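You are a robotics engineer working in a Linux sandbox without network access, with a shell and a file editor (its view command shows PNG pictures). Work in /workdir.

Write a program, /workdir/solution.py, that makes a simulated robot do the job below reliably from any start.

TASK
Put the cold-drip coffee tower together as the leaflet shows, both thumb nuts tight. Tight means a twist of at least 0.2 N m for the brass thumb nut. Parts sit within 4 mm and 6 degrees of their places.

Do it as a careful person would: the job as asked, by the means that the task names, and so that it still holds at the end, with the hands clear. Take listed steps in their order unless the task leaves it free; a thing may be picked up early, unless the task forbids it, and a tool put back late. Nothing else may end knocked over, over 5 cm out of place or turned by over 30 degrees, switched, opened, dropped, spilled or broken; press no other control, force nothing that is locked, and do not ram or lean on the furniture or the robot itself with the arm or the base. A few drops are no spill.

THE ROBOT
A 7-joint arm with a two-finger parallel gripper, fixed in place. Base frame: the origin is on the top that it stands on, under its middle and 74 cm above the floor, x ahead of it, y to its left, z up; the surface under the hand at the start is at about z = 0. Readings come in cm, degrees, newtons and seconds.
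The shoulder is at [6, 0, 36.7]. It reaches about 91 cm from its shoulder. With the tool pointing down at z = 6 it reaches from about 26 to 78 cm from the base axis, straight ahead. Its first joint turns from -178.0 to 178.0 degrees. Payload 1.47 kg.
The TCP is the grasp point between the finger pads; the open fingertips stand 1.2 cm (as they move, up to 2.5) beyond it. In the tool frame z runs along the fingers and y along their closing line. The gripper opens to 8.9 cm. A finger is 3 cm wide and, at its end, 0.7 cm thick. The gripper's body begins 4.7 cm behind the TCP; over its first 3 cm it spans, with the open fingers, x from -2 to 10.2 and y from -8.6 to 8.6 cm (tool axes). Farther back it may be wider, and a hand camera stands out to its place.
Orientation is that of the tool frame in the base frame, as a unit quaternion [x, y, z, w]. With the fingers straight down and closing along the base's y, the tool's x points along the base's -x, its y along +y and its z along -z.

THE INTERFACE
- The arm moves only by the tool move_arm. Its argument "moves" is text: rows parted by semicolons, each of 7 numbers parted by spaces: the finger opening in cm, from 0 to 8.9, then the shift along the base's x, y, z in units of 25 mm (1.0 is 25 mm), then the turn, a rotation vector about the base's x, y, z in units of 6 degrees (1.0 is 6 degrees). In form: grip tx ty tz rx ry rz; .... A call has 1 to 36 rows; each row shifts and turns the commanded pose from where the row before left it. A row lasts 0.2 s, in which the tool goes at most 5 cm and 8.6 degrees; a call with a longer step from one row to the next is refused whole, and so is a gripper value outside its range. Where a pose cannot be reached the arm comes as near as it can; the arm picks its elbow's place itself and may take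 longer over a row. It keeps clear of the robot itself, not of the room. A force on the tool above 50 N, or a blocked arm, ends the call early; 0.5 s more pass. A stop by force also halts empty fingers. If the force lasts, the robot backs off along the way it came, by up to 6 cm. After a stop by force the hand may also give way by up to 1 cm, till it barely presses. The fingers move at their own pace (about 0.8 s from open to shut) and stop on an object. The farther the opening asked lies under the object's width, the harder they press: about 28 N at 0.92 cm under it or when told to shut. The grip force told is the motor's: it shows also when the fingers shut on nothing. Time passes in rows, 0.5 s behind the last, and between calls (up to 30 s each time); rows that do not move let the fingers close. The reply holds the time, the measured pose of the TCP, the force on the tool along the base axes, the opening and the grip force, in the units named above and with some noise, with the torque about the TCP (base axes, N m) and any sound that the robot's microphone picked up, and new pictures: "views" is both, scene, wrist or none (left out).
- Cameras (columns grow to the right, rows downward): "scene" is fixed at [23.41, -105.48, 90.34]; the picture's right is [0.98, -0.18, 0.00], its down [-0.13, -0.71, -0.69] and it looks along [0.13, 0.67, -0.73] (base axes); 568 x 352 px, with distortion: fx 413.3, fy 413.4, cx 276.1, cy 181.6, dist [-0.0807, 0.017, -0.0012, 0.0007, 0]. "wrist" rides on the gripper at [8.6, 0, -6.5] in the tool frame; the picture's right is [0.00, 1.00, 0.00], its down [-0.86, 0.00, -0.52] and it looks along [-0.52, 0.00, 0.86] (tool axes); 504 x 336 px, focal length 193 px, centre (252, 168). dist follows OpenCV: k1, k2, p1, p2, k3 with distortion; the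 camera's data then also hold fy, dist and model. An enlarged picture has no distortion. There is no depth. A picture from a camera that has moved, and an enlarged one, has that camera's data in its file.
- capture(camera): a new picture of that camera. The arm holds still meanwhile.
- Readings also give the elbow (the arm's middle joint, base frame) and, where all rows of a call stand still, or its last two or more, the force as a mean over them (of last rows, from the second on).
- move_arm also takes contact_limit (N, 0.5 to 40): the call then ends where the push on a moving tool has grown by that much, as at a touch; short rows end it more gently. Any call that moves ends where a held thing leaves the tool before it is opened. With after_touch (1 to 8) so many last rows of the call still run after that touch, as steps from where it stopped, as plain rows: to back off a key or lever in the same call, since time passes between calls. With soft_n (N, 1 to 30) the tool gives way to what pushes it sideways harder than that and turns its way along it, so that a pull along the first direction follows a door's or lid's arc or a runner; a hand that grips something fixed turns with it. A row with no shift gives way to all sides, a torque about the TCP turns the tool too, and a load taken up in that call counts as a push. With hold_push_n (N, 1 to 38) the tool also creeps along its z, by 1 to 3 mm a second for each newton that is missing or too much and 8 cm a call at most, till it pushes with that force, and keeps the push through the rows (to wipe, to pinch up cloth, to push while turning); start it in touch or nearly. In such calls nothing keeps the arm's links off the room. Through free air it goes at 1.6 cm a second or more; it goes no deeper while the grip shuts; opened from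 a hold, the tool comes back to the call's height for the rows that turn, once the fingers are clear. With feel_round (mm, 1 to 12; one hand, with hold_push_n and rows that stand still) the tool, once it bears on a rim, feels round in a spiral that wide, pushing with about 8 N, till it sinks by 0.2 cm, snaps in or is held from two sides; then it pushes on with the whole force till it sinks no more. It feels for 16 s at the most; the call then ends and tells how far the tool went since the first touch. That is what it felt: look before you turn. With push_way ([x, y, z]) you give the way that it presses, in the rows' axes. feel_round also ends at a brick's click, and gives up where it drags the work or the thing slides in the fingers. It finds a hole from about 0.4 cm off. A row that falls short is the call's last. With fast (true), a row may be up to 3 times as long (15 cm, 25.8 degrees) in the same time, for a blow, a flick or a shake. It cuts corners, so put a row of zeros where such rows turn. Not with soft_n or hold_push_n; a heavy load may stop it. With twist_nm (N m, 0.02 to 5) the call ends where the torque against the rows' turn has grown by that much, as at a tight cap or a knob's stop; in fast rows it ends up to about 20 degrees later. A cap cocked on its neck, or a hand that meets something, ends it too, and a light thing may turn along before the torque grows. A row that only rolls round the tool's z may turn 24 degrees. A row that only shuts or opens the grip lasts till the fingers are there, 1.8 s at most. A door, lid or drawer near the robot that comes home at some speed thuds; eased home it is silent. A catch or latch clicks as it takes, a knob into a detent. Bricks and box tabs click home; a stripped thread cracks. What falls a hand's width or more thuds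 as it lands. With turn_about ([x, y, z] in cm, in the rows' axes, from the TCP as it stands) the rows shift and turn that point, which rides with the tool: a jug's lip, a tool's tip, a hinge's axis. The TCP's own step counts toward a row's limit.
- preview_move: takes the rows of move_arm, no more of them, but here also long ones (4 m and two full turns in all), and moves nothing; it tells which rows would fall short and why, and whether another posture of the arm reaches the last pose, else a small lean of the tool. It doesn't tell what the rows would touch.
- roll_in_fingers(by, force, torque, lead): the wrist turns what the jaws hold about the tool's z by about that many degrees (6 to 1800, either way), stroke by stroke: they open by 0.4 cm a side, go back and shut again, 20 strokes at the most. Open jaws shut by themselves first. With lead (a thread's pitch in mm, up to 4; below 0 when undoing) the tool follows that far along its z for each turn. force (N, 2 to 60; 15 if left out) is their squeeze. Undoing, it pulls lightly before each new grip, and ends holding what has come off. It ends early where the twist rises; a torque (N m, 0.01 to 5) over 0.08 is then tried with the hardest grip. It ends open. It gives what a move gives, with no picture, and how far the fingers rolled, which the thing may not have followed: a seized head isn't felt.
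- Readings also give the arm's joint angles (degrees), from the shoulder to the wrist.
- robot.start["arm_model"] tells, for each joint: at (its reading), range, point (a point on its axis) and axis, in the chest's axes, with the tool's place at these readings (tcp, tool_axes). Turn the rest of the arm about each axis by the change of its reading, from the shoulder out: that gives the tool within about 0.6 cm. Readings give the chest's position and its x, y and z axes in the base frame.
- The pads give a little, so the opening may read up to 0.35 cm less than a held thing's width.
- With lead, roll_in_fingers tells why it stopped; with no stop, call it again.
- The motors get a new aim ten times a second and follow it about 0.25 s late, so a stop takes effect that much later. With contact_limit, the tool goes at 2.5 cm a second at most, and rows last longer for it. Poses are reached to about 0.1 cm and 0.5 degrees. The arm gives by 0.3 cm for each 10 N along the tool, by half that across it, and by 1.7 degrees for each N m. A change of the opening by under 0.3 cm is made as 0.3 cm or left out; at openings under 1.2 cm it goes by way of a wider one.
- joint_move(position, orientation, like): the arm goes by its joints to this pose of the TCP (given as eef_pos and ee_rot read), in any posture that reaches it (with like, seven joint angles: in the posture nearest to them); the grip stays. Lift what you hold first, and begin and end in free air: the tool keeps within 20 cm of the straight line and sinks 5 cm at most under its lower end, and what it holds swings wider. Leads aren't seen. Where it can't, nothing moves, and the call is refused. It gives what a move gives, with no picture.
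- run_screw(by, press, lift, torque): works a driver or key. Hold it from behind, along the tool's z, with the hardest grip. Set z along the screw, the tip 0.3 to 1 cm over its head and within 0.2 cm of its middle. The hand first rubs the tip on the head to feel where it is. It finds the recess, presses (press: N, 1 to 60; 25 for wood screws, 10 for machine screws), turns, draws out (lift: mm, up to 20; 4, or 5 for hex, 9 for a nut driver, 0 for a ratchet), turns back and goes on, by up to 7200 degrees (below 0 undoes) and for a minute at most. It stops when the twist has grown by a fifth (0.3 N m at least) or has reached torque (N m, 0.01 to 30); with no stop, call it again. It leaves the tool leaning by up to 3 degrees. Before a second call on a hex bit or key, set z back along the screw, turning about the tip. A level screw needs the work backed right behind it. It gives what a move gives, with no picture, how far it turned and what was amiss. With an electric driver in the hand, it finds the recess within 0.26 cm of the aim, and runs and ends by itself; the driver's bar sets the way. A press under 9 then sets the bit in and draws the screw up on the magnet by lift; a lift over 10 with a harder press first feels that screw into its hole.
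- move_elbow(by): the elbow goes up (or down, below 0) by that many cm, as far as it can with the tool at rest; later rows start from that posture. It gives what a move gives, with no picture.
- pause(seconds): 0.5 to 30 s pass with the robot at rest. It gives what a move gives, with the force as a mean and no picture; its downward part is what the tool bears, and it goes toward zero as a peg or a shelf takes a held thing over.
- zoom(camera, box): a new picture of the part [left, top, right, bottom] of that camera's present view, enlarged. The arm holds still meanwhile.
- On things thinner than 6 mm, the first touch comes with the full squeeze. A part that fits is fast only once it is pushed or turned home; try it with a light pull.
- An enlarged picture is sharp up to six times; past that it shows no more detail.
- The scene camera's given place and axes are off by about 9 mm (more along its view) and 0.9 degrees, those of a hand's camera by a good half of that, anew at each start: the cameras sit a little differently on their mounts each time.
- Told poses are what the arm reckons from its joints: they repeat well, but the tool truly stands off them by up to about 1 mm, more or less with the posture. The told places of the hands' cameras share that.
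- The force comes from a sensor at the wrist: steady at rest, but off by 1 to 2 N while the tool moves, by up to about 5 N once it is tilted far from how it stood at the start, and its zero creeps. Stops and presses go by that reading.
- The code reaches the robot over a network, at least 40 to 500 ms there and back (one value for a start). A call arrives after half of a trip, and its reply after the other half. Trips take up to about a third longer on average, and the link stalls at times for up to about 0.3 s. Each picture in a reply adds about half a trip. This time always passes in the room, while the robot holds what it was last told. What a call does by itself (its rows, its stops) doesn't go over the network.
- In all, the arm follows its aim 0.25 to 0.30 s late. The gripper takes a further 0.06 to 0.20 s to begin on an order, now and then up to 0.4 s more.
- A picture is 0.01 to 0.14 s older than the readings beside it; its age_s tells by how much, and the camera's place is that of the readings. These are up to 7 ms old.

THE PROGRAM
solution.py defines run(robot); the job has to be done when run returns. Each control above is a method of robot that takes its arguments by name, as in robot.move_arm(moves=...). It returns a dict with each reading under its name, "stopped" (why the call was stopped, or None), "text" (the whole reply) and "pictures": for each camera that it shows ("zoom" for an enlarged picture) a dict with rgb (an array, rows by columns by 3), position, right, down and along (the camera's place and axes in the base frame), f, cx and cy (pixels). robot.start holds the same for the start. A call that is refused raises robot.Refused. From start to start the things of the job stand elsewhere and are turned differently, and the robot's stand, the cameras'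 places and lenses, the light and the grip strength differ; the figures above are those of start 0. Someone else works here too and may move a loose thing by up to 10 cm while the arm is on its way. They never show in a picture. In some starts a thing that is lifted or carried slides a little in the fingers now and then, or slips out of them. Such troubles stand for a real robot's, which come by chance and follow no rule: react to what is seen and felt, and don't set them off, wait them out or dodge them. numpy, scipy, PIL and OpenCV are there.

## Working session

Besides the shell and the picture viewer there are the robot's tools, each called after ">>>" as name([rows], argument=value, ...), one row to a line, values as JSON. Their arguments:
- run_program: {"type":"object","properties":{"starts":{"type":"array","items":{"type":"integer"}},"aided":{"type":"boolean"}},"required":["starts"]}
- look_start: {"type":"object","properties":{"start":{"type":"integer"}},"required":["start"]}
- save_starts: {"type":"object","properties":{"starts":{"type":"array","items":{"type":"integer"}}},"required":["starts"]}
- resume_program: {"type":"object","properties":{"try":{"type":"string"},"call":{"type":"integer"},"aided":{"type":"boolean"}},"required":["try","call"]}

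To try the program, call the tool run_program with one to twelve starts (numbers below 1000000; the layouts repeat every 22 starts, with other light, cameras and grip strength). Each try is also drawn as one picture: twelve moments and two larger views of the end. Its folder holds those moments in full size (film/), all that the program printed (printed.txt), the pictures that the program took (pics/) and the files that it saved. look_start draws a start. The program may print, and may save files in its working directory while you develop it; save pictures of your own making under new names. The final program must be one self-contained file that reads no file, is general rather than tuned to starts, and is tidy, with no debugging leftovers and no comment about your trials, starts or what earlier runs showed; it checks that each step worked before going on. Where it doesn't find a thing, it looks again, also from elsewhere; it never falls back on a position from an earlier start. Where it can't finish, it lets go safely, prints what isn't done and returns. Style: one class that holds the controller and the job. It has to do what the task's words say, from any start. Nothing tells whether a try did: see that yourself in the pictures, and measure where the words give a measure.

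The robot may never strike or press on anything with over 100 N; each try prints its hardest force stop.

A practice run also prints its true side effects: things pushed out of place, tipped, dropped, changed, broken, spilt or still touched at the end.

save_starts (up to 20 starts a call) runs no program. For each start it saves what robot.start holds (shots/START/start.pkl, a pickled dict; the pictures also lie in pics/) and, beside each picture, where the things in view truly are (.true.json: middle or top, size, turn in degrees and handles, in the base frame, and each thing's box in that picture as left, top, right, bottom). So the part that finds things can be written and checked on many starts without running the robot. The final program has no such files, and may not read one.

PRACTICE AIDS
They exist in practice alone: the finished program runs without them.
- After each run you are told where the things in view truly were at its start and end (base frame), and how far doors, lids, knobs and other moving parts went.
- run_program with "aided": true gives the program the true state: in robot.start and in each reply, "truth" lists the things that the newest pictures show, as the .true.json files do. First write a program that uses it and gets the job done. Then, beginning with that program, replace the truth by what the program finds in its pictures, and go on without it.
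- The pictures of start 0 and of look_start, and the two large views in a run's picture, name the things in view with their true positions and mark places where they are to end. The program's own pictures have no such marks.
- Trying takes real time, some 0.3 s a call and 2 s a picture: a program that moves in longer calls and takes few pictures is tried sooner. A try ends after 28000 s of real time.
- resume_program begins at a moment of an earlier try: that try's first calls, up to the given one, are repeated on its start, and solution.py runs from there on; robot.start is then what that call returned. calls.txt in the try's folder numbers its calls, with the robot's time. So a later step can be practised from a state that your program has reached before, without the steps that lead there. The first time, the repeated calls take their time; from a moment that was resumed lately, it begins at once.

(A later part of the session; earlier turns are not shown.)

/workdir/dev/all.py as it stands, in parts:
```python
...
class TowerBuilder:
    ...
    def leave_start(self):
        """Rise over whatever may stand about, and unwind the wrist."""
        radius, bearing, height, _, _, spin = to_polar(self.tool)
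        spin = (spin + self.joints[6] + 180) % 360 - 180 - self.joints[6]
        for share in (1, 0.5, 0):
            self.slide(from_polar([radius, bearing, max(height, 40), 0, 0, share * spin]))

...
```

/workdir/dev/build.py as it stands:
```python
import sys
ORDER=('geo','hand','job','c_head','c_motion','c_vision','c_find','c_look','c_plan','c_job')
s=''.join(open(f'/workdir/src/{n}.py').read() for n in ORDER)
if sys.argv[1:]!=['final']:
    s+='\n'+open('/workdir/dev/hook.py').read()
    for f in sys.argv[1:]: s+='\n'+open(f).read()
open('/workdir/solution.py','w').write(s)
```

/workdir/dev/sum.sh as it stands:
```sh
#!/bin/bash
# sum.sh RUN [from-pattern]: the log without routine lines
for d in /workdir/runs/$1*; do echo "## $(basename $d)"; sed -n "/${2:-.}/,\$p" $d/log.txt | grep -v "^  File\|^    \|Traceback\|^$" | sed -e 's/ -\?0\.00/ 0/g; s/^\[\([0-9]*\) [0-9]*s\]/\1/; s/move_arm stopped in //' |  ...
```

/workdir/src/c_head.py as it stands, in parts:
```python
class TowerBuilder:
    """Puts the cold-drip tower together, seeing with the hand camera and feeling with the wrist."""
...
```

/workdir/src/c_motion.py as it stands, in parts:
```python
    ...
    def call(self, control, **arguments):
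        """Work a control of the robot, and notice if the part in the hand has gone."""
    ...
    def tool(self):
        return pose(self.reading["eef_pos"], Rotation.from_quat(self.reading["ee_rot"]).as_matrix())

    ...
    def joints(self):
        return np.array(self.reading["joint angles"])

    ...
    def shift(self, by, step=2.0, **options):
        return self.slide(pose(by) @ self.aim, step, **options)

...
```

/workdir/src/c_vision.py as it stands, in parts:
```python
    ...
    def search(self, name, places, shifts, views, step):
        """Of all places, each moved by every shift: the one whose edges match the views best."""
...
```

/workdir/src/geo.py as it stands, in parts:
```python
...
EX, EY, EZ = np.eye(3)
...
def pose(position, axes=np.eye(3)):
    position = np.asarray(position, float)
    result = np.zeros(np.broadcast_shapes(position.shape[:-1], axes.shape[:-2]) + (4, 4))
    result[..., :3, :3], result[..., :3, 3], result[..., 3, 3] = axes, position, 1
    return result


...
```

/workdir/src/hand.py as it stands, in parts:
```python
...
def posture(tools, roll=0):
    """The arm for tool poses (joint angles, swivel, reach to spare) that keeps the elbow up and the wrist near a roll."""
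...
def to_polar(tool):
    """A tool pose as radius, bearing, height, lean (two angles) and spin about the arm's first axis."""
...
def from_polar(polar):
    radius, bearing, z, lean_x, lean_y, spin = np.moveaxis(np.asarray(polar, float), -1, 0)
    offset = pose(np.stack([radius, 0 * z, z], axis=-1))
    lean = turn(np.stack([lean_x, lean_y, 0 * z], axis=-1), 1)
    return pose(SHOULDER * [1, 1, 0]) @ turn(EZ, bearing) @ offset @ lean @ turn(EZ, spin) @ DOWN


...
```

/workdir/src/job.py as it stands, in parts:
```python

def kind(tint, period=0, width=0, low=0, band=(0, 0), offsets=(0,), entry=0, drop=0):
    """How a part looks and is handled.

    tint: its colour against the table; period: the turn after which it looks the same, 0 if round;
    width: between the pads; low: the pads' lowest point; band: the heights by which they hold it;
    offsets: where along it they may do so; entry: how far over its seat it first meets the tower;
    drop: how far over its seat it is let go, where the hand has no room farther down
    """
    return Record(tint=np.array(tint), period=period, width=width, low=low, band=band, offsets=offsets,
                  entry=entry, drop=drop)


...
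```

```bash
cd /workdir && python3 - <<'E'
p='src/job.py'; s=open(p).read()
s=s.replace("\n\ndef kind(tint","TINT_AXES = np.array([[0, 1, 0], [1, -1, 0], [0, -1, 1]]).T  # from colours to green, red less green, blue less green\n\n\ndef kind(tint",1)
open(p,'w').write(s)
E
head -c 400 src/job.py; python3 dev/build.py; python3 dev/undefined.py
```

```text
TINT_AXES = np.array([[0, 1, 0], [1, -1, 0], [0, -1, 1]]).T  # from colours to green, red less green, blue less green


def kind(tint, period=0, width=0, low=0, band=(0, 0), offsets=(0,), entry=0, drop=0):
    """How a part looks and is handled.

    tint: its colour against the table; period: the turn after which it looks the same, 0 if round;
    width: between the pads; low: the pads' lowest poundefined set()
unused top {'run'}
unused methods set()
unknown self. set()
```

>>> run_program(starts=[2,6,12,1], aided=true)

```text
start 2: the program ran to its end; ended at 1170 s after 681 calls; force stops 0; side effects: none; picture: runs/022_start2/film.png
truly, at the start (base frame, cm): coffee tower stand middle [24.4, -37.9, 12.1], turned 87.0 degrees; clear beaker middle [36.2, -53.9, 3.4], turned -82.0 degrees; dark shelf middle [24.9, -60.3, 0.7], turned -85.0 degrees; amber grounds cup middle [37.3, -67.0, 3.7], turned 143.0 degrees; coffee filter middle [27.3, -79.0, 3.0], turned 153.0 degrees; pale shelf middle [31.0, -16.1, 0.7], turned 93.0 degrees; blue water tank middle [9.5, -38.0, 4.6], turned -91.0 degrees; wooden tank lid middle [40.8, -4.1, 1.0], turned 76.0 degrees; brass drip valve middle [11.5, -27.5, 0.7], turned 125.0 degrees; brass thumb nut middle [37.9, -33.4, 0.8], turned -13.0 degrees; brass thumb nut middle [35.8, 5.1, 0.8], turned -21.0 degrees; wooden valve holder middle [39.5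, -12.0, 2.0], turned 95.0 degrees
truly, at the end (base frame, cm): coffee tower stand middle [24.4, -37.9, 12.1], turned 87.0 degrees; clear beaker middle [24.3, -38.0, 5.8], turned -79.0 degrees; dark shelf middle [24.4, -38.0, 12.1], turned -93.0 degrees; amber grounds cup middle [24.4, -38.1, 13.9], turned 144.0 degrees; pale shelf middle [24.5, -38.0, 22.1], turned 87.0 degrees; blue water tank middle [24.5, -38.1, 24.8], turned -81.0 degrees; wooden tank lid middle [24.5, -38.2, 29.7], turned 78.0 degrees; brass drip valve middle [24.5, -38.2, 27.8], turned -67.0 degrees; brass thumb nut middle [24.0, -44.7, 23.6], turned -19.0 degrees; brass thumb nut middle [24.8, -31.2, 23.6], turned -85.0 degrees
Trying again: the tank does not go into its seat.

start 6: the program ran to its end; ended at 468 s after 309 calls; force stops 0; side effects: drip beaker is still touched; picture: runs/022_start6/film.png
truly, at the start (base frame, cm): coffee tower stand middle [39.2, -6.0, 12.1], turned 135.0 degrees; clear beaker middle [55.1, -13.4, 3.4], turned -49.0 degrees; dark shelf middle [55.0, -33.2, 0.7], turned -54.0 degrees; amber grounds cup middle [66.0, -22.1, 3.7], turned -108.0 degrees; coffee filter middle [63.7, -6.8, 3.0], turned 19.0 degrees; pale shelf middle [25.9, 12.7, 0.7], turned 105.0 degrees; blue water tank middle [27.6, 32.2, 4.6], turned -47.0 degrees; wooden tank lid middle [16.0, 25.6, 1.0], turned -17.0 degrees; brass drip valve middle [25.6, -15.3, 0.7], turned 10.0 degrees; brass thumb nut middle [53.4, -0.3, 0.8], turned 18.0 degrees; brass thumb nut middle [36.9, 16.7, 0.8], turned -26.0 degrees; wooden valve holder middle [32.9, 23.0, 2.0], turned 140.0 degrees; tall bamboo post middle [-1.4, 37.5, 9.4], turned 140.0 degrees;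 red strainer middle [7.4, 44.2, 2.5], turned 135.0 degrees
truly, at the end (base frame, cm): coffee tower stand middle [39.2, -6.0, 12.1], turned 135.0 degrees; clear beaker middle [37.2, -14.9, 31.6], turned -100.0 degrees; dark shelf middle [55.0, -33.2, 0.7], turned -54.0 degrees; amber grounds cup middle [66.0, -22.1, 3.7], turned -108.0 degrees; coffee filter middle [63.7, -6.8, 3.0], turned 19.0 degrees; pale shelf middle [25.9, 12.7, 0.7], turned 105.0 degrees; blue water tank middle [27.6, 32.2, 4.6], turned -47.0 degrees; wooden tank lid middle [16.0, 25.6, 1.0], turned -17.0 degrees; brass drip valve middle [25.6, -15.3, 0.7], turned 10.0 degrees; brass thumb nut middle [53.4, -0.3, 0.8], turned 18.0 degrees; brass thumb nut middle [36.9, 16.7, 0.8], turned -26.0 degrees; leaflet middle [41.6, -51.6, 13.3], turned 145.0 degrees
Trying again: the seat of the beaker is not to be seen.
Trying again: the seat of the beaker is not to be seen.
Trying again: the seat of the beaker is not to be seen.
Trying again: the seat of the beaker is not to be seen.
Trying again: the seat of the beaker is not to be seen.
Trying again: the seat of the beaker is not to be seen.

start 12: the program ran to its end; ended at 229 s after 151 calls; force stops 0; side effects: drip beaker is still touched; picture: runs/022_start12/film.png
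truly, at the start (base frame, cm): coffee tower stand middle [10.4, -28.1, 12.1], turned 6.0 degrees; clear beaker middle [37.0, -28.5, 3.4], turned -97.0 degrees; dark shelf middle [14.5, -58.4, 0.7], turned 71.0 degrees; amber grounds cup middle [18.3, -42.6, 3.7], turned -176.0 degrees; coffee filter middle [27.8, -52.3, 3.0], turned 62.0 degrees; pale shelf middle [26.5, -21.4, 0.7], turned -91.0 degrees; blue water tank middle [31.0, -6.5, 4.6], turned -91.0 degrees; wooden tank lid middle [27.4, 10.2, 1.0], turned -151.0 degrees; brass drip valve middle [35.6, -14.7, 0.7], turned 70.0 degrees; brass thumb nut middle [34.3, -20.9, 0.8], turned -37.0 degrees; brass thumb nut middle [33.8, -40.5, 0.8], turned -78.0 degrees
truly, at the end (base frame, cm): coffee tower stand middle [10.4, -28.1, 12.1], turned 6.0 degrees; clear beaker middle [9.5, -22.1, 9.3], turned -107.0 degrees; dark shelf middle [14.5, -58.4, 0.7], turned 71.0 degrees; amber grounds cup middle [18.3, -42.6, 3.7], turned -176.0 degrees; coffee filter middle [27.8, -52.3, 3.0], turned 62.0 degrees; pale shelf middle [26.5, -21.4, 0.7], turned -91.0 degrees; blue water tank middle [31.0, -6.5, 4.6], turned -91.0 degrees; wooden tank lid middle [27.4, 10.2, 1.0], turned -151.0 degrees; brass drip valve middle [35.6, -14.7, 0.7], turned 70.0 degrees; brass thumb nut middle [34.3, -20.9, 0.8], turned -37.0 degrees; brass thumb nut middle [33.8, -40.5, 0.8], turned -78.0 degrees; wooden valve holder middle [39.5, -2.0, 2.0], turned 95.0 degrees
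Trying again: there is no free way for the arm.
Trying again: there is no free way for the arm.
Trying again: there is no free way for the arm.
Trying again: there is no free way for the arm.
Trying again: there is no free way for the arm.
Trying again: there is no free way for the arm.

start 1: the program ran to its end; ended at 1008 s after 499 calls; force stops 0; side effects: none; picture: runs/022_start1/film.png
truly, at the start (base frame, cm): coffee tower stand middle [46.7, 30.4, 12.1], turned 100.0 degrees; clear beaker middle [73.4, 31.3, 3.4], turned 146.0 degrees; dark shelf middle [74.6, 17.6, 0.7], turned 161.0 degrees; amber grounds cup middle [59.9, 14.6, 3.7], turned 46.0 degrees; coffee filter middle [59.1, 39.6, 3.0], turned -9.0 degrees; pale shelf middle [26.4, 11.7, 0.7], turned -150.0 degrees; blue water tank middle [26.6, 29.0, 4.6], turned -23.0 degrees; wooden tank lid middle [32.2, 39.4, 1.0], turned -142.0 degrees; brass drip valve middle [9.4, 34.0, 0.7], turned 155.0 degrees; brass thumb nut middle [45.2, 15.3, 0.8], turned -45.0 degrees; brass thumb nut middle [61.9, 26.1, 0.8], turned 93.0 degrees; wooden valve holder middle [22.0, 39.5, 2.0], turned -175.0 degrees
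truly, at the end (base frame, cm): coffee tower stand middle [46.7, 30.4, 12.1], turned 100.0 degrees; clear beaker middle [46.7, 30.4, 5.8], turned -174.0 degrees; dark shelf middle [46.7, 30.4, 12.1], turned -80.0 degrees; amber grounds cup middle [46.7, 30.5, 13.9], turned 98.0 degrees; coffee filter middle [46.8, 30.6, 16.2], turned 44.0 degrees; pale shelf middle [46.8, 30.4, 22.1], turned -80.0 degrees; blue water tank middle [46.8, 30.4, 24.8], turned -43.0 degrees; wooden tank lid middle [46.7, 30.5, 29.7], turned -150.0 degrees; brass drip valve middle [46.7, 30.4, 27.8], turned -144.0 degrees; brass thumb nut middle [45.5, 37.1, 23.6], turned -133.0 degrees; brass thumb nut middle [47.9, 23.7, 23.6], turned -20.0 degrees
```

```bash
cd /workdir; dev/sum.sh 022_start2; dev/sum.sh 022_start1 | grep -v start12 | head -90
```

```text
## 022_start2
51 survey lens [-0.38 -0.10 -0.15 -0.08 -0.45 0.22] missing set() clutter 333
51 choose_grasp beaker cost 0.0 0s pick [62 -61 6 -0 -0 1] w5.8 grip [0.0 0.0 5.9]
51 choose_grasp dark shelf cost 0.0 1s pick [63 -73 2 -0 0 -12] w5.6 grip [0.0 0.0 2.4]
51 choose_grasp cup cost 0.5 0s pick [74 -65 7 -1 -10 -7] w5.0 grip [-0.1 0.0 6.9]
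51 choose_grasp filter cost 2.1 0s pick [82 -75 8 2 -30 3] w1.4 grip [-0.4 0.0 7.7]
51 choose_grasp pale shelf cost 0.5 1s pick [31 -37 2 -0 0 -50] w5.6 grip [2.6 0.0 2.4]
51 choose_grasp nut 1 cost 1.0 1s pick [46 -46 3 -4 -9 -26] w2.7 grip [-0.2 0.0 3.1]
51 choose_grasp nut 2 cost 0.6 1s pick [30 10 3 -0 0 -22] w2.7 grip [0.0 0.0 2.8]
51 choose_grasp tank cost 0.0 0s pick [38 -85 8 -0 -0 1] w5.8 grip [0.0 0.0 8.1]
51 choose_grasp lid cost 0.4 0s pick [35 -7 3 -0 0 -65] w5.8 grip [0.0 0.0 2.9]
51 choose_grasp valve cost 2.5 1s pick [27 -71 3 -10 -2 -77] w2.2 grip [-1.8 -0.0 8.6]
51 ===== beaker t 64.8
51 choose_grasp beaker cost 0.9 0s pick [62 -61 6 -0 -0 1] w5.8 grip [0.0 0.0 5.9]
65 take beaker True F28.1
73 inspect stand True q0.97 [-0.01 0 -0.04]
87 align [-0.04 -0.05 0.04 0.10 -0.08 0.27] j [-65 19 1 138 -1 23 -6]
88   stopped: row 8: touch [24.41, -38.06, 8.33]
90 let_go beaker at [-0.01 0.01 0.04 0.12 -0.11 0.23]
92 check beaker None q0.89 [-0.06 -0.03 -0.01 -0.17 -0.05 0]
92 ===== dark shelf t 142.4
92 choose_grasp dark shelf cost 4.5 2s pick [66 -73 2 -0 0 -11] w5.6 grip [2.6 0.0 2.4]
102   stopped: row 14: touch [25.22, -63.08, 3.1]
104 inspect dark shelf False q0.17 [0.00 0 0] TRUTH-ERR [7.0 -1.9 -0.0] tilt 0
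105 take dark shelf False F0.0
105 choose_grasp dark shelf cost 4.9 1s pick [68 -73 3 -4 -20 -11] w5.6 grip [4.3 0.0 2.8]
110 inspect dark shelf False q0.25 [0.00 0 0] TRUTH-ERR [7.0 -1.9 -0.0] tilt 0
123 relocate dark shelf [17.88 -58.59 0]
123 take dark shelf False F0.1
123 choose_grasp dark shelf cost 4.2 2s pick [64 -79 3 -1 -20 -2] w5.6 grip [4.3 0.0 2.8]
143 inspect stand True q0.86 [0.02 -0.02 0.06]
153 align [0.01 0.04 0.01 -0.42 0.01 -0.05] j [-7 -14 -56 139 -38 36 58]
158 let_go dark shelf at [0.02 0.03 0.82 -0.35 0.02 -0.06]
160 check dark shelf None q0.80 [0.03 0 -0.02 -0.32 -0.17 -0.17]
160 ===== cup t 240.4
160 choose_grasp cup cost 2.8 1s pick [74 -65 7 -1 -10 -7] w5.0 grip [-0.1 0.0 6.9]
180 inspect dark shelf True q0.78 [-0.05 -0.02 -0.23]
182 measure_held q0.86 [-0.37 0.01 0.92 0 -0.33 0] w4.87
190 align [0.05 0.01 0 -0.19 -0.11 -0.19] j [-35 -5 -30 146 -7 28 12]
191   stopped: row 23: touch [24.48, -38.12, 18.15]
193 let_go cup at [0.06 0.01 0 -0.17 -0.11 -0.22]
195 check cup None q0.87 [0.00 -0.01 -0.05 0.19 0.28 0]
195 ===== filter t 284.3
195 choose_grasp filter cost 5.7 0s pick [82 -75 8 2 -30 3] w1.4 grip [-0.4 0.0 7.7]
215 REFUSED joint_move it found no way there; nothing moved
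217 REFUSED joint_move it found no way there; nothing moved
220 REFUSED joint_move it found no way there; nothing moved
223 REFUSED joint_move it found no way there; nothing moved
223 reach FAILED [37 -63 34 -3 -30 -6]
224 REFUSED joint_move it found no way there; nothing moved
226 REFUSED joint_move it found no way there; nothing moved
229 REFUSED joint_move it found no way there; nothing moved
232 REFUSED joint_move it found no way there; nothing moved
232 reach FAILED [37 -63 36 -3 -30 -6]
237 inspect cup True q0.67 [0.04 -0.03 0]
239 measure_held q0.73 [0.04 0.01 0.05 0 -0.35 0] w1.32 TRUTH-ERR [0.2 -0.3 0.4] tilt 0
245 measure_held q0.77 [-0.02 -0.01 0.03 0 -0.54 0] w1.32 TRUTH-ERR [0.0 -0.2 0.4] tilt -0
248 measure_held q0.82 [-0.01 0.01 0.02 0 -0.33 0] w1.32 TRUTH-ERR [0.1 -0.1 0.5] tilt -1
248 align [0.03 -0.01 -0.02 0.18 0.03 -0.05] j [-76 -18 13 161 1 6 8]
249   stopped: row 33: touch [24.26, -37.66, 21.37]
251 let_go filter at [0.02 -0.03 0.54 0.18 -0.07 -0.06]
253 check filter None q0.95 [-0.05 0.04 0.01 -0.15 -0.06 0]
253 ===== pale shelf t 353.8
253 choose_grasp pale shelf cost 0.6 0s pick [31 -37 2 -0 0 -50] w5.6 grip [2.6 0.0 2.4]
274 inspect stand True q0.84 [-0.01 0.02 0.03]
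282 align [0.00 0 0 0 -0.17 0.06] j [-71 -1 5 127 0 53 27]
283   stopped: row 24: touch [24.25, -40.8, 23.85]
285 let_go pale shelf at [0.01 -0.05 -0.01 0.09 -0.09 0.03]
287 check pale shelf None q0.97 [0.03 -0.09 0.02 -0.16 0.14 0.06]
287 ===== nut 1 t 398.7
287 choose_grasp nut 1 cost 1.8 1s pick [46 -46 3 -4 -9 -26] w2.7 grip [-0.2 0.0 3.1]
309 inspect stand True q0.82 [-0.01 0.01 -0.11]
317 align [0.02 -0.02 0.03 -0.21 -0.07 0.13] j [-95 -1 26 129 3 43 -14]
318   stopped: row 10: touch [23.9, -44.62, 26.69]
320 let_go nut 1 at [0.01 0.03 0.74 -0.13 -0.14 0.13]
325   roll 1050.0 [23.94, -44.71, 26.03]
326   roll 910.0 [24.0, -44.76, 25.79]
327   stopped: roll_in_fingers the twist at the wrist rose to the torque asked for [23.97, -44.72, 25.76]
327   roll 206.0 [23.97, -44.72, 25.76]
328   roll 45.0 [23.99, -44.69, 25.75]
332 check nut 1 None q0.90 [-0.00 0 -0.04 -1.58 0.01 0.03]
332 ===== nut 2 t 614.7
332 choose_grasp nut 2 cost 1.5 0s pick [30 10 3 -0 0 -22] w2.7 grip [0.0 0.0 2.8]
352 inspect stand True q0.85 [0.01 -0.01 -0.12]
358 align [-0.02 -0.01 0.02 0.02 -0.01 -0.17] j [-58 -17 -0 143 0 54 -1]
359   stopped: row 10: touch [24.83, -31.2, 26.49]
361 let_go nut 2 at [-0.01 0.03 0.77 0.17 0.01 -0.21]
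366   roll 1080.0 [24.82, -31.19, 26.2]
367   roll 920.0 [24.76, -31.18, 25.84]
368   stopped: roll_in_fingers the twist at the wrist rose to the torque asked for [24.8, -31.18, 25.81]
368   roll 132.0 [24.8, -31.18, 25.81]
369   roll 45.0 [24.78, -31.18, 25.78]
373 check nut 2 None q0.91 [-0.02 0.02 -0.04 0.22 0.57 -0.01]
373 ===== tank t 819.5
373 choose_grasp tank cost 0.0 0s pick [38 -85 8 -0 -0 1] w5.8 grip [0.0 0.0 8.1]
392 inspect pale shelf True q0.95 [0.02 0.01 -0.12]
394 measure_held q0.41 [0.00 0 0 0 0 0] w5.71 TRUTH-ERR [-0.0 -0.2 2.8] tilt -1
399 measure_held q0.37 [0.00 0 0 0 0 0] w5.71 TRUTH-ERR [0.0 -0.2 2.8] tilt -1
399 align [-0.03 -0.03 -0.02 -0.07 0.04 0.07] j [-61 -8 -3 128 -1 60 6]
400   stopped: row 5: touch [24.47, -38.21, 31.05]
403 measure_held q0.39 [0.00 0 0 0 0 0] w5.71 TRUTH-ERR [0.0 -0.1 2.8] tilt -1
406 measure_held q0.36 [0.00 0 0 0 0 0] w5.71 TRUTH-ERR [0.0 -0.1 2.8] tilt -1
409 measure_held q0.35 [0.00 0 0 0 0 0] w5.71 TRUTH-ERR [0.0 -0.2 2.8] tilt -0
412 measure_held q0.37 [0.00 0 0 0 0 0] w5.71 TRUTH-ERR [0.0 -0.2 2.8] tilt -0
415 measure_held q0.40 [0.00 0 0 0 0 0] w5.71 TRUTH-ERR [-0.0 -0.1 2.8] tilt -0
418 measure_held q0.35 [0.00 0 0 0 0 0] w5.71 TRUTH-ERR [0.0 -0.1 2.8] tilt -1
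418 align [-0.04 -0.04 -0.04 0.01 0.26 -0.06] j [-61 -8 -3 128 -1 60 6]
419   stopped: row 7: touch [24.61, -38.18, 31.04]
422 measure_held q0.36 [0.00 0 0 0 0 0] w5.71 TRUTH-ERR [0.1 -0.2 2.9] tilt -1
425 measure_held q0.37 [0.00 0 0 0 0 0] w5.71 TRUTH-ERR [0.0 -0.1 2.8] tilt -1
425 align [0.04 -0.05 0.06 -0.17 0.03 -0.14] j [-61 -8 -3 128 -1 60 6]
426   stopped: row 8: touch [24.56, -38.08, 31.07]
429 measure_held q0.33 [0.00 0 0 0 0 0] w5.71 TRUTH-ERR [0.0 -0.1 2.7] tilt -1
432 measure_held q0.40 [0.00 0 0 0 0 0] w5.71 TRUTH-ERR [-0.0 -0.1 2.8] tilt -1
435 measure_held q0.39 [0.00 0 0 0 0 0] w5.71 TRUTH-ERR [-0.1 -0.0 2.8] tilt -1
438 measure_held q0.34 [0.00 0 0 0 0 0] w5.71 TRUTH-ERR [-0.0 -0.1 2.8] tilt -1
441 measure_held q0.43 [0.00 0 0 0 0 0] w5.71 TRUTH-ERR [-0.0 -0.0 2.8] tilt -1
444 measure_held q0.39 [0.00 0 0 0 0 0] w5.71 TRUTH-ERR [0.0 -0.1 2.8] tilt -1
444 align [0.08 -0.04 0.03 0.04 -0.44 -0.08] j [-61 -8 -4 128 -0 60 6]
445   stopped: row 7: touch [24.43, -38.15, 31.09]
448 measure_held q0.37 [0.00 0 0 0 0 0] w5.71 TRUTH-ERR [-0.1 -0.0 2.9] tilt -1
451 measure_held q0.39 [0.00 0 0 0 0 0] w5.71 TRUTH-ERR [-0.0 -0.1 2.8] tilt -1
451 align [0.02 0.02 0.04 0.05 -0.43 -0.08] j [-60 -8 -4 128 -0 60 6]
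452   stopped: row 7: touch [24.33, -38.18, 31.08]
455 measure_held q0.39 [0.00 0 0 0 0 0] w5.71 TRUTH-ERR [0.0 -0.1 2.8] tilt -1
458 measure_held q0.35 [0.00 0 0 0 0 0] w5.71 TRUTH-ERR [-0.0 -0.1 2.8] tilt -1
458 align [-0.00 0.03 0.04 0.06 -0.42 -0.09] j [-60 -8 -4 128 -0 60 6]
459   stopped: row 7: touch [24.52, -38.24, 31.07]
462 measure_held q0.35 [0.00 0 0 0 0 0] w5.71 TRUTH-ERR [-0.0 -0.1 2.8] tilt -1
465 measure_held q0.34 [0.00 0 0 0 0 0] w5.71 TRUTH-ERR [-0.0 -0.1 2.8] tilt -1
468 measure_held q0.36 [0.00 0 0 0 0 0] w5.71 TRUTH-ERR [-0.0 -0.1 2.8] tilt -1
471 measure_held q0.33 [0.00 0 0 0 0 0] w5.71 TRUTH-ERR [0.0 -0.1 2.8] tilt 0
471 align [-0.05 -0.05 0 -0.11 0.26 -0.18] j [-60 -8 -4 128 -1 60 7]
472   stopped: row 7: touch [24.69, -38.18, 31.02]
475 measure_held q0.34 [0.00 0 0 0 0 0] w5.71 TRUTH-ERR [0.0 -0.1 2.8] tilt 0
478 measure_held q0.38 [0.00 0 0 0 0 0] w5.68 TRUTH-ERR [-0.0 -0.0 2.8] tilt -1
478 align [-0.02 -0.01 0.03 -0.01 0.25 0.06] j [-60 -8 -4 128 -1 60 6]
479   stopped: row 7: touch [24.64, -37.99, 31.09]
482 measure_held q0.38 [0.00 0 0 0 0 0] w5.68 TRUTH-ERR [0.0 0.0 2.8] tilt -2
485 measure_held q0.38 [0.00 0 0 0 0 0] w5.68 TRUTH-ERR [-0.0 0.0 2.8] tilt -2
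488 measure_held q0.39 [0.00 0 0 0 0 0] w5.68 TRUTH-ERR [0.0 -0.0 2.8] tilt -2
491 measure_held q0.35 [0.00 0 0 0 0 0] w5.68 TRUTH-ERR [-0.0 -0.0 2.8] tilt -2
491 align [-0.02 0.03 -0.05 -0.04 -0.38 0.04] j [-60 -9 -4 128 -0 60 6]
492   stopped: row 7: touch [24.39, -37.93, 31.08]
495 measure_held q0.35 [0.00 0 0 0 0 0] w5.68 TRUTH-ERR [-0.1 -0.1 2.9] tilt -2
498 measure_held q0.43 [0.00 0 0 0 0 0] w5.68 TRUTH-ERR [-0.0 0.0 2.8] tilt -2
501 measure_held q0.42 [0.00 0 0 0 0 0] w5.68 TRUTH-ERR [-0.0 -0.0 2.8] tilt -2
504 measure_held q0.40 [0.00 0 0 0 0 0] w5.68 TRUTH-ERR [-0.1 0.0 2.9] tilt -1
507 measure_held q0.34 [0.00 0 0 0 0 0] w5.68 TRUTH-ERR [0.0 -0.0 2.9] tilt -2
507 align [0.03 0.03 -0.02 -0.03 0.02 0.03] j [-60 -8 -4 128 -1 60 6]
508   stopped: row 7: touch [24.37, -38.05, 31.08]
511 measure_held q0.35 [0.00 0 0 0 0 0] w5.68 TRUTH-ERR [0.0 -0.0 2.8] tilt -1
514 measure_held q0.36 [0.00 0 0 0 0 0] w5.68 TRUTH-ERR [0.0 -0.0 2.8] tilt -1
517 measure_held q0.37 [0.00 0 0 0 0 0] w5.68 TRUTH-ERR [0.0 -0.0 2.8] tilt -1
517 align [0.05 0.05 -0.01 0.32 -0.16 0.04] j [-59 -8 -5 127 -0 61 6]
518   stopped: row 8: touch [24.28, -38.25, 31.1]
521 measure_held q0.42 [0.00 0 0 0 0 0] w5.68 TRUTH-ERR [-0.0 -0.1 2.8] tilt 0
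524 measure_held q0.38 [0.00 0 0 0 0 0] w5.68 TRUTH-ERR [0.0 -0.2 2.8] tilt 0
527 measure_held q0.34 [0.00 0 0 0 0 0] w5.68 TRUTH-ERR [0.0 -0.2 2.8] tilt -1
530 measure_held q0.40 [0.00 0 0 0 0 0] w5.68 TRUTH-ERR [0.1 -0.2 2.8] tilt -1
533 measure_held q0.40 [0.00 0 0 0 0 0] w5.68 TRUTH-ERR [0.1 -0.2 2.8] tilt -1
536 measure_held q0.40 [0.00 0 0 0 0 0] w5.68 TRUTH-ERR [0.1 -0.2 2.8] tilt -1
536 align [-0.07 0 0.03 0.11 0.25 0.07] j [-59 -8 -5 127 -1 61 6]
537   stopped: row 8: touch [24.45, -38.33, 31.03]
540 measure_held q0.41 [0.00 0 0 0 0 0] w5.68 TRUTH-ERR [0.1 -0.2 2.8] tilt -1
543 measure_held q0.41 [0.00 0 0 0 0 0] w5.68 TRUTH-ERR [0.1 -0.2 2.8] tilt -1
543 align [0.00 0.05 0.06 0.11 0.25 0.05] j [-59 -8 -5 127 -1 61 6]
544   stopped: row 7: touch [24.67, -38.28, 31.06]
546 TROUBLE the tank does not go into its seat
548 measure_held q0.34 [0.00 0 0 0 0 0] w5.68 TRUTH-ERR [0.0 -0.2 2.8] tilt -1
553 measure_held q0.37 [0.00 0 0 0 0 0] w5.68 TRUTH-ERR [0.1 -0.2 2.8] tilt 0
555   stopped: row 4: touch [22.66, -58.69, 10.55]
557 let_go tank at [0.28 -0.79 2.55 -1.10 -0.29 -0.21]
557 choose_grasp tank cost 0.0 0s pick [60 -74 8 -0 0 -1] w5.8 grip [0.0 0.0 8.1]
577 inspect pale shelf True q0.96 [0.01 -0.02 0.03]
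584 align [0.03 -0.03 0 -0.08 -0.01 0.16] j [-61 -8 -3 128 -1 60 6]
585   stopped: row 23: touch [24.53, -38.17, 28.27]
587 let_go tank at [0.02 0 0.02 -0.03 0.02 0.19]
589 check tank None q0.88 [0.01 -0.09 -0.03 -0.30 0.12 0]
589 ===== lid t 1043.4
589 choose_grasp lid cost 2.9 1s pick [35 -7 3 -0 0 -65] w5.8 grip [0.0 0.0 2.9]
610 inspect tank True q0.69 [0.00 0 0]
618 align [0.00 -0.04 0.02 0.28 0.11 -0.15] j [-60 -9 -4 126 -0 63 6]
619   stopped: row 10: touch [24.5, -38.2, 31.65]
621 let_go lid at [-0.01 0.01 0.02 0.30 0.21 -0.15]
623 check lid None q0.92 [-0.02 -0.06 -0.02 0.07 -0.04 0.03]
623 ===== valve t 1085.7
623 choose_grasp valve cost 2.8 1s pick [27 -71 3 -10 -2 -77] w2.2 grip [-1.8 -0.0 8.6]
626 REFUSED joint_move it found no way there; nothing moved
630 REFUSED joint_move it found no way there; nothing moved
633 REFUSED joint_move it found no way there; nothing moved
642 inspect valve True q0.78 [0.18 -0.32 2.53]
654 REFUSED joint_move it found no way there; nothing moved
658 inspect lid True q0.96 [0.04 -0.02 0]
675 align [0.02 -0.02 -0.05 -0.07 0.25 0.03] j [-38 21 5 100 -53 116 -44]
679 let_go valve at [-0.02 0.02 2.00 0.03 0.33 -0.07]
681 check valve None q0.85 [0.03 0.01 0.06 -0.22 0.42 0]
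681 END ['beaker', 'dark shelf', 'cup', 'filter', 'pale shelf', 'nut 1', 'nut 2', 'tank', 'lid', 'valve'] t 1169.3
## 022_start1
51 survey lens [-0.21 -0.43 -0.31 0.06 -0.12 -0.14] missing set() clutter 242
51 choose_grasp beaker cost 0.6 0s pick [74 25 6 -4 -9 -25] w5.8 grip [-0.1 0.0 6.2]
51 choose_grasp dark shelf cost 0.2 1s pick [70 15 2 -0 0 -34] w5.6 grip [-1.3 0.0 2.4]
51 choose_grasp cup cost 0.0 0s pick [56 15 7 -0 0 -3] w5.0 grip [0.0 0.0 6.7]
51 choose_grasp filter cost 0.2 1s pick [66 37 7 -0 0 -25] w1.4 grip [0.0 0.0 7.2]
51 choose_grasp pale shelf cost 0.5 2s pick [26 30 2 -0 -0 0] w5.6 grip [2.6 0.0 2.4]
51 choose_grasp nut 1 cost 1.1 2s pick [62 25 3 10 1 95] w2.7 grip [-0.2 0.0 3.1]
51 choose_grasp nut 2 cost 1.0 1s pick [42 21 3 10 2 99] w2.7 grip [-0.2 0.0 3.1]
51 choose_grasp tank cost 0.0 0s pick [36 55 8 -0 -0 5] w5.8 grip [0.0 0.0 8.1]
51 choose_grasp lid cost 0.0 1s pick [47 56 3 -0 0 -20] w5.8 grip [0.0 0.0 2.9]
51 choose_grasp valve cost 2.3 1s pick [38 82 3 9 28 163] w2.2 grip [-2.0 -0.0 8.7]
51 ===== beaker t 65.6
51 choose_grasp beaker cost inf 1s 
51 choose_grasp beaker cost 0.6 0s pick [74 25 6 -4 -9 -25] w5.8 grip [-0.1 0.0 6.2]
66 take beaker True F28.2
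75 let_go beaker at [0.10 0.06 0.02 0 -0.11 0]
75 choose_grasp beaker cost 1.0 0s pick [65 30 6 -0 0 -6] w5.8 grip [0.0 0.0 5.9]
89 take beaker True F27.4
96 inspect stand True q0.97 [0.01 -0.02 -0.04]
104 align [-0.02 0.03 0.05 -0.07 -0.09 -0.02] j [35 30 2 120 -2 31 -26]
105   stopped: row 8: touch [46.7, 30.36, 8.43]
107 let_go beaker at [0.02 0.02 0.03 -0.11 -0.02 0.03]
109 check beaker None q0.95 [-0.02 0.03 0.02 0.04 -0.12 0]
109 ===== dark shelf t 171.0
109 choose_grasp dark shelf cost 3.5 1s pick [74 13 3 -11 -17 -32] w5.6 grip [4.3 0.0 2.8]
130 inspect stand True q0.90 [-0.02 0.04 0.05]
141 align [0.02 -0.01 0 -0.06 -0.09 0.02] j [9 10 27 118 19 45 -77]
146 let_go dark shelf at [0.06 0.07 0.79 0.01 -0.01 0.03]
148 check dark shelf None q0.87 [0.05 0.01 -0.05 -0.15 -0.25 0.25]
148 ===== cup t 235.3
148 choose_grasp cup cost 0.1 0s pick [56 15 7 -0 0 -3] w5.0 grip [0.0 0.0 6.7]
170 inspect dark shelf True q0.86 [-0.04 0.01 0.19]
187 align [-0.03 -0.01 -0.04 -0.25 -0.20 -0.02] j [36 16 1 118 -1 45 -27]
190 let_go cup at [0.03 0.02 0.05 -0.19 -0.14 0.10]
192 check cup None q0.92 [-0.03 0.04 0 0.02 -0.05 0]
192 ===== filter t 288.7
192 choose_grasp filter cost 4.3 1s pick [66 37 7 -0 0 -25] w1.4 grip [0.0 0.0 7.2]
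214 inspect cup True q0.76 [0.03 0.01 0]
228 align [0.04 0.05 0.03 -0.20 0.20 0.20] j [35 12 2 114 -1 54 -27]
229   stopped: row 36: touch [46.77, 30.58, 20.4]
231 let_go filter at [0.10 0.05 0.03 -0.18 0.15 0.21]
233 check filter None q0.96 [0.02 0.07 -0.04 -0.05 -0.06 0]
233 ===== pale shelf t 341.7
233 choose_grasp pale shelf cost 0.6 0s pick [26 30 2 -0 -0 0] w5.6 grip [2.6 0.0 2.4]
255 inspect stand True q0.91 [0.00 0 -0.08]
263 align [0.01 -0.01 0.03 0.01 0.08 -0.11] j [36 13 3 110 -1 57 -60]
264   stopped: row 24: touch [46.29, 32.98, 23.76]
266 let_go pale shelf at [0.01 0.06 -0.03 -0.03 0.13 -0.06]
268 check pale shelf None q0.98 [0.00 0.05 0 -0.04 -0.01 -0.17]
268 ===== nut 1 t 388.4
268 choose_grasp nut 1 cost 1.7 1s pick [62 25 3 10 1 95] w2.7 grip [-0.2 0.0 3.1]
289 inspect stand True q0.83 [0.01 0 0.11]
300 align [0.03 0.03 -0.04 -0.38 0.22 0.05] j [28 -1 2 129 -1 42 2]
301   stopped: row 9: touch [47.7, 23.59, 26.52]
303 let_go nut 1 at [0.04 -0.03 0.72 -0.34 0.22 0.04]
308   roll 1050.0 [47.93, 23.71, 26.06]
309   roll 900.0 [47.88, 23.65, 25.68]
310   stopped: roll_in_fingers the twist at the wrist rose to the torque asked for [47.9, 23.67, 25.43]
310   roll 232.0 [47.9, 23.67, 25.43]
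311   roll 45.0 [47.94, 23.67, 25.4]
315 check nut 1 None q0.91 [-0.01 -0.01 -0.03 0.34 -1.52 0.01]
315 ===== nut 2 t 605.9
315 choose_grasp nut 2 cost 1.8 1s pick [42 21 3 10 2 99] w2.7 grip [-0.2 0.0 3.1]
336 inspect stand True q0.82 [-0.01 -0.02 0.09]
351 align [0.04 -0.03 -0.05 -0.05 0.07 -0.13] j [41 10 2 115 2 45 -10]
352   stopped: row 8: touch [45.56, 36.99, 27.1]
355 align [-0.03 0 0.05 -0.03 0.02 -0.13] j [41 10 2 116 2 45 -10]
356   stopped: row 7: touch [45.56, 36.99, 27.11]
362 align [-0.03 0 0 -0.11 0.11 -0.13] j [41 10 2 115 2 45 -10]
363   stopped: row 6: touch [45.54, 37.06, 27.22]
369 align [-0.03 0.03 0.02 -0.12 0.11 -0.13] j [41 10 2 116 2 45 -10]
370   stopped: row 8: touch [45.39, 37.08, 27.25]
376 align [-0.02 0.03 -0.02 -0.21 0.18 -0.12] j [40 10 2 116 2 45 -10]
377   stopped: row 9: touch [45.47, 36.96, 26.57]
379 let_go nut 2 at [0.01 -0.04 0.65 -0.22 0.21 -0.15]
384   roll 1060.0 [45.5, 37.03, 25.98]
385   roll 890.0 [45.52, 37.03, 25.59]
386   stopped: roll_in_fingers the twist at the wrist rose to the torque asked for [45.51, 37.06, 25.42]
386   roll 238.0 [45.51, 37.06, 25.42]
387   stopped: roll_in_fingers the twist at the wrist rose to the torque asked for [45.53, 37.08, 25.4]
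387   roll 1.0 [45.53, 37.08, 25.4]
391 check nut 2 None q0.92 [-0.00 0 -0.04 0.95 -1.24 0.02]
391 ===== tank t 860.9
391 choose_grasp tank cost 0.0 0s pick [36 55 8 -0 -0 5] w5.8 grip [0.0 0.0 8.1]
412 inspect pale shelf True q0.98 [0.03 -0.02 -0.13]
420 align [-0.04 -0.04 0 -0.17 0.03 0.16] j [41 8 -5 109 1 63 -4]
421   stopped: row 23: touch [46.75, 30.39, 28.41]
423 let_go tank at [0.06 -0.01 0.05 -0.09 0.08 0.18]
425 check tank None q0.91 [0.01 -0.02 -0.02 0.02 -0.23 0]
```

```bash
cd /workdir && dev/sum.sh 022_start6 | head -40; tail -5 runs/022_start6/log.txt
```

```text
## 022_start6
52 survey lens [-0.31 -0.50 0.90 -0.15 -0.26 0.09] missing set() clutter 249
52 choose_grasp beaker cost 0.0 1s pick [51 -15 6 -0 -0 3] w5.8 grip [0.0 0.0 5.9]
52 choose_grasp dark shelf cost 0.0 1s pick [59 -34 2 -0 0 -19] w5.6 grip [0.0 0.0 2.4]
52 choose_grasp cup cost 0.2 0s pick [64 -20 7 -0 0 -52] w5.0 grip [0.0 0.0 6.7]
52 choose_grasp filter cost 0.2 0s pick [58 -7 7 -0 0 -29] w1.4 grip [0.0 0.0 7.2]
52 choose_grasp pale shelf cost 1.2 2s pick [24 36 3 -9 3 -110] w5.6 grip [-1.4 0.0 2.7]
52 choose_grasp nut 1 cost 0.2 0s pick [35 28 3 -0 0 -52] w2.7 grip [0.0 0.0 2.8]
52 choose_grasp nut 2 cost 1.3 1s pick [47 -0 3 -10 -1 -84] w2.7 grip [-0.2 0.0 3.1]
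52 choose_grasp tank cost 0.1 0s pick [39 56 8 -0 0 -56] w5.8 grip [0.0 0.0 8.1]
52 choose_grasp lid cost 1.5 0s pick [27 68 3 -0 -0 16] w5.8 grip [0.0 0.0 2.9]
52 choose_grasp valve cost 2.5 1s pick [28 -43 3 11 16 146] w2.2 grip [-1.9 -0.0 8.8]
52 ===== beaker t 76.0
52 choose_grasp beaker cost 0.9 0s pick [51 -15 6 -0 -0 3] w5.8 grip [0.0 0.0 5.9]
68 take beaker True F28.1
85 find_tower [-0.01 0.01 0 0 0 0.11]
89 TROUBLE the seat of the beaker is not to be seen
97   stopped: row 7: touch [47.34, 7.96, 5.88]
99 let_go beaker at [0.03 -0.02 0.05 0.01 -0.01 -0.07]
99 choose_grasp beaker cost 0.9 0s pick [42 11 6 -0 -0 1] w5.8 grip [0.0 0.0 5.9]
113 take beaker True F28.2
129 find_tower [0.01 0 0 0 0 0.01]
133 TROUBLE the seat of the beaker is not to be seen
141   stopped: row 8: touch [45.42, 9.99, 5.99]
143 let_go beaker at [0.04 0.01 0.03 0 -0.15 0.28]
143 choose_grasp beaker cost 0.9 0s pick [41 14 6 -0 0 -2] w5.8 grip [0.0 0.0 5.9]
157 take beaker True F27.7
173 find_tower [-0.02 0.02 0 0 0 -0.10]
177 TROUBLE the seat of the beaker is not to be seen
185   stopped: row 8: touch [45.4, 9.99, 5.96]
187 let_go beaker at [0.06 -0.02 0.03 -0.03 0.03 -0.12]
187 choose_grasp beaker cost 0.9 0s pick [41 14 6 -0 0 -11] w5.8 grip [0.0 0.0 5.9]
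201 take beaker True F28.2
217 find_tower [0.01 0 0 0 0 0.04]
221 TROUBLE the seat of the beaker is not to be seen
229   stopped: row 8: touch [45.39, 9.97, 6.03]
231 let_go beaker at [0.03 -0.01 0.03 0.11 -0.01 -0.09]
231 choose_grasp beaker cost 0.9 0s pick [41 14 6 -0 0 -2] w5.8 grip [0.0 0.0 5.9]
245 take beaker True F28.0
261 find_tower [-0.00 -0.01 0 0 0 0.06]
  File "solution.py", line 1313, in fit
    raise Trouble(f"the {name} could not be fitted")
<run_path>.Trouble: the beaker could not be fitted

[309 453s] END [] t 467.7
```

```bash
cd /workdir && dev/sum.sh 022_start12 | sed -n 12,22p; sed -n '211,240p;623,660p' runs/022_start2/calls.txt | cut -c1-330 | grep -v "zoom\|pause"
```

```text
63 REFUSED joint_move it found no way there; nothing moved
64 REFUSED joint_move it found no way there; nothing moved
65 REFUSED joint_move it found no way there; nothing moved
69 REFUSED joint_move it found no way there; nothing moved
69 reach FAILED [28 -81 31 0 0 -120]
70 REFUSED joint_move it found no way there; nothing moved
71 REFUSED joint_move it found no way there; nothing moved
74 REFUSED joint_move it found no way there; nothing moved
77 REFUSED joint_move it found no way there; nothing moved
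77 reach FAILED [28 -81 33 0 0 -120]
83 survey lens [-0.24 -0.11 -0.91 -0.06 0.23 -0.08] missing set() clutter 490
212 305.9 s move_arm
213 307.7 s joint_move
214 309.3 s joint_move
215 310.5 s joint_move
216 312.4 s joint_move
217 313.9 s joint_move
218 315.8 s joint_move
219 317.4 s joint_move
220 318.6 s joint_move
221 320.5 s joint_move
222 322.1 s joint_move
223 323.6 s joint_move
224 325.0 s joint_move
226 328.6 s joint_move
232 334.7 s joint_move
233 336.4 s joint_move
234 337.7 s joint_move
235 338.8 s move_arm
238 341.1 s move_arm
623 1106.0 s joint_move
624 1107.7 s joint_move
625 1109.3 s joint_move
626 1111.0 s joint_move
627 1112.7 s joint_move
628 1114.4 s joint_move
629 1115.3 s move_arm
632 1117.1 s preview_move
633 1118.0 s move_arm
634 1121.5 s move_arm
637 1124.5 s move_arm
640 1128.2 s move_arm
641 1133.3 s joint_move
642 1135.2 s joint_move
643 1138.1 s joint_move
649 1143.5 s joint_move
650 1145.7 s joint_move
651 1146.8 s joint_move
652 1147.9 s move_arm
655 1150.3 s move_arm
658 1152.6 s move_arm
```

```bash
cd /workdir && python3 - <<'E'
import re
def show(run,lo,hi):
    for l in open(f'runs/{run}/raw.txt'):
        n=int(l.split()[0]) if l[0].isdigit() else -1
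        if lo<=n<=hi and 'joint_move' in l:
            like=re.search(r"'like': \[([^\]]*)\]",l).group(1); j=re.search(r"'joint angles': \[([^\]]*)\]",l).group(1)
            print(n,[round(float(x)) for x in like.split(',')],'->',[round(float(x)) for x in j.split(',')])
show('022_start2',212,236); print(); show('022_start2',623,660); print(); show('022_start12',55,83)
E
dev/sum.sh 022_start12 | sed -n '2,11p;33,50p'
```

```text
213 [-71, 31, 0, 89, 1, 30, 0] -> [-70, 31, -1, 89, 2, 30, 0]
214 [-67, -5, 1, 125, -2, 30, 6] -> [-64, -5, -3, 125, -2, 30, 6]
216 [-70, -7, 3, 127, -1, 30, 5] -> [-64, -7, -3, 127, -3, 30, 6]
218 [-59, -15, -9, 126, 11, 37, 40] -> [-58, -15, -9, 126, 10, 37, 40]
219 [-68, -9, 2, 122, -1, 37, 5] -> [-65, -9, -1, 122, -2, 37, 6]
221 [-62, -15, -6, 120, 10, 44, 41] -> [-62, -15, -6, 120, 10, 44, 41]
222 [-68, -10, 1, 117, -1, 43, 5] -> [-64, -10, -2, 117, -2, 44, 6]
225 [-68, -10, 1, 117, -1, 43, 5] -> [-64, -10, -2, 117, -2, 44, 6]
227 [-64, -15, -4, 113, 10, 50, 42] -> [-62, -15, -5, 113, 10, 50, 42]
228 [-68, -10, 1, 117, -1, 43, 5] -> [-65, -10, -2, 117, -2, 44, 6]
230 [-74, -10, 4, 123, -3, 31, -10] -> [-71, -10, 2, 123, -3, 31, -9]
231 [-68, -10, 1, 117, -1, 43, 5] -> [-70, -10, 4, 117, -1, 44, 5]
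234 [-64, -18, 0, 142, 0, 56, 0] -> [-63, -18, -1, 142, 0, 56, 0]

625 [-64, -11, 0, 119, 0, 72, 5] -> [-59, -11, -4, 119, -1, 72, 6]
627 [-65, -3, 9, 109, -18, 81, 23] -> [-57, -3, 2, 109, -18, 81, 23]
628 [-64, -11, 0, 112, 0, 78, 5] -> [-59, -11, -5, 113, -1, 78, 6]
629 [-65, -20, 1, 121, -8, 78, 86] -> [-65, -20, 1, 121, -8, 78, 86]
631 [-67, 9, 2, 72, -11, 112, 80] -> [-65, 9, 0, 72, -11, 112, 80]
632 [-64, -20, 0, 114, -8, 85, 85] -> [-63, -19, 0, 114, -8, 85, 85]
634 [-62, -6, -1, 89, -11, 98, 89] -> [-64, -6, 0, 88, -11, 98, 89]
635 [-72, -14, 3, 126, -11, 69, 94] -> [-69, -14, 0, 127, -12, 69, 94]
636 [-81, -21, 6, 164, -11, 40, 99] -> [-80, -21, 5, 164, -12, 40, 99]
637 [-41, -9, -26, 166, 3, 31, 88] -> [-41, -9, -26, 166, 3, 31, 88]
638 [0, 3, -59, 168, 17, 22, 77] -> [0, 3, -58, 168, 18, 22, 77]
639 [40, 15, -91, 170, 31, 13, 66] -> [39, 15, -90, 170, 33, 14, 65]
652 [-12, 5, -53, 169, 17, 15, 70] -> [-12, 5, -53, 169, 17, 15, 70]
653 [-64, -5, -15, 169, 2, 18, 77] -> [-62, -6, -17, 169, 1, 18, 78]
655 [-77, -8, 0, 115, 0, 74, -13] -> [-76, -8, -2, 115, 0, 73, -13]

55 [-82, -17, 0, 126, 2, 79, -16] -> [-83, -18, 1, 126, 2, 78, -17]
57 [-82, -12, 1, 120, -8, 84, -23] -> [-83, -12, 2, 120, -8, 84, -23]
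58 [-83, -17, 0, 112, 2, 92, -16] -> [-82, -17, 0, 112, 2, 92, -16]
59 [-81, -37, 0, 128, 0, 89, 0] -> [-84, -37, 2, 128, 1, 89, -1]
66 [-77, -31, 0, 123, -10, 94, -6] -> [-79, -31, 1, 123, -10, 94, -6]
67 [-81, -35, 0, 120, 0, 95, 0] -> [-80, -35, -1, 120, -1, 95, 1]
68 [-81, -35, 0, 120, 0, 95, 120] -> [-80, -35, 0, 120, 0, 95, 120]
72 [-84, -33, 0, 114, 10, 88, 93] -> [-82, -33, -1, 114, 9, 88, 94]
73 [-92, -33, 0, 131, 8, 89, 83] -> [-90, -33, -2, 131, 7, 89, 84]
75 [-88, -27, 0, 116, -2, 93, 71] -> [-86, -27, -1, 116, -2, 93, 71]
76 [-92, -33, 0, 131, 8, 89, 83] -> [-90, -33, -2, 131, 7, 89, 84]
80 [-81, -37, 0, 152, 0, 65, -120] -> [-81, -37, 0, 152, 0, 65, -120]
41 REFUSED joint_move it found no way there; nothing moved
42 REFUSED joint_move it found no way there; nothing moved
45 REFUSED joint_move it found no way there; nothing moved
47 REFUSED joint_move it found no way there; nothing moved
47 reach FAILED [28 -81 31 -0 -0 0]
48 REFUSED joint_move it found no way there; nothing moved
51 REFUSED joint_move it found no way there; nothing moved
56 REFUSED joint_move it found no way there; nothing moved
60 REFUSED joint_move it found no way there; nothing moved
60 reach FAILED [28 -81 33 -0 -0 0]
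83 ===== beaker t 88.3
83 choose_grasp beaker cost 1.0 0s pick [42 -43 6 -0 0 -29] w5.8 grip [0.0 0.0 5.9]
98 take beaker True F21.7
103 REFUSED joint_move it found no way there; nothing moved
107 REFUSED joint_move it found no way there; nothing moved
115 inspect stand True q0.97 [0.00 0.03 0.01]
118 REFUSED joint_move it found no way there; nothing moved
119 REFUSED joint_move it found no way there; nothing moved
120 REFUSED joint_move it found no way there; nothing moved
121 REFUSED joint_move it found no way there; nothing moved
121 reach FAILED [28 -81 8 -0 0 -56]
121 TROUBLE there is no free way for the arm
124 REFUSED joint_move it found no way there; nothing moved
125 REFUSED joint_move it found no way there; nothing moved
126 REFUSED joint_move it found no way there; nothing moved
127 REFUSED joint_move it found no way there; nothing moved
127 reach FAILED [42 -89 6 -0 0 -15]
127 TROUBLE there is no free way for the arm
```

```bash
cd /workdir && cat > dev/x_ref.py <<'E'
def run(robot):
    b=TowerBuilder(robot); b.leave_start()
    def jm(polar):
        T=from_polar(polar); j=posture(T[None]).joints[0]
        try:
            b.aim=T; r=b.call('joint_move',position=T[:3,3].tolist(),like=j.tolist(),orientation=Rotation.from_matrix(T[:3,:3]).as_quat().tolist()); return 'ok' if not r['stopped'] else 'STOP'
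        except robot.Refused as e:
            b.aim=b.tool; return 'REF'
    def P(x,y,z,spin=0,lean=0):
        r,be=to_polar(pose([x,y,0]))[:2]; return [r,be,z,0,-lean,spin]
    def col(tag,x,y,zs,spin=0,lean=0):
        jm([45,P(x,y,0)[1],42,0,0,0]); out=[]
        for z in zs:
            out.append(f'{z}:{jm(P(x,y,z,spin,lean))}')
        print(tag,' '.join(out),flush=True)
        if b.tool[2,3]<38: b.shift((38-b.tool[2,3])*EZ)
    col('free r28 b-20',6+28*np.cos(np.radians(-20)),28*np.sin(np.radians(-20)),[42,38,36,34,33,32,31,30,29,28,26,24,22,20,18])
    col('stand spin0',10.4,-28.1,[42,38,36,34,33,32,31,30,29,28])
    col('stand spin90',10.4,-28.1,[42,38,36,34,33,32,31,30,29,28],90)
    col('stand spin120',10.4,-28.1,[42,38,36,34,33,32,31,30,29,28],120)
    col('stand spin-120',10.4,-28.1,[42,38,36,34,33,32,31,30,29,28],-120)
    col('table',50,-30,[30,20,12,10,8,7,6,5,4,3,2.5])
    col('beaker top6.8',37,-28.5,[30,20,16,14,13,12,11,10,9])
    col('lean30 r37 b-20',6+37*np.cos(np.radians(-20)),37*np.sin(np.radians(-20)),[46,42,38,36,34,32,30,28,26,24,22,20],0,30)
E
python3 dev/build.py dev/x_ref.py
```

```text
(no output)
```

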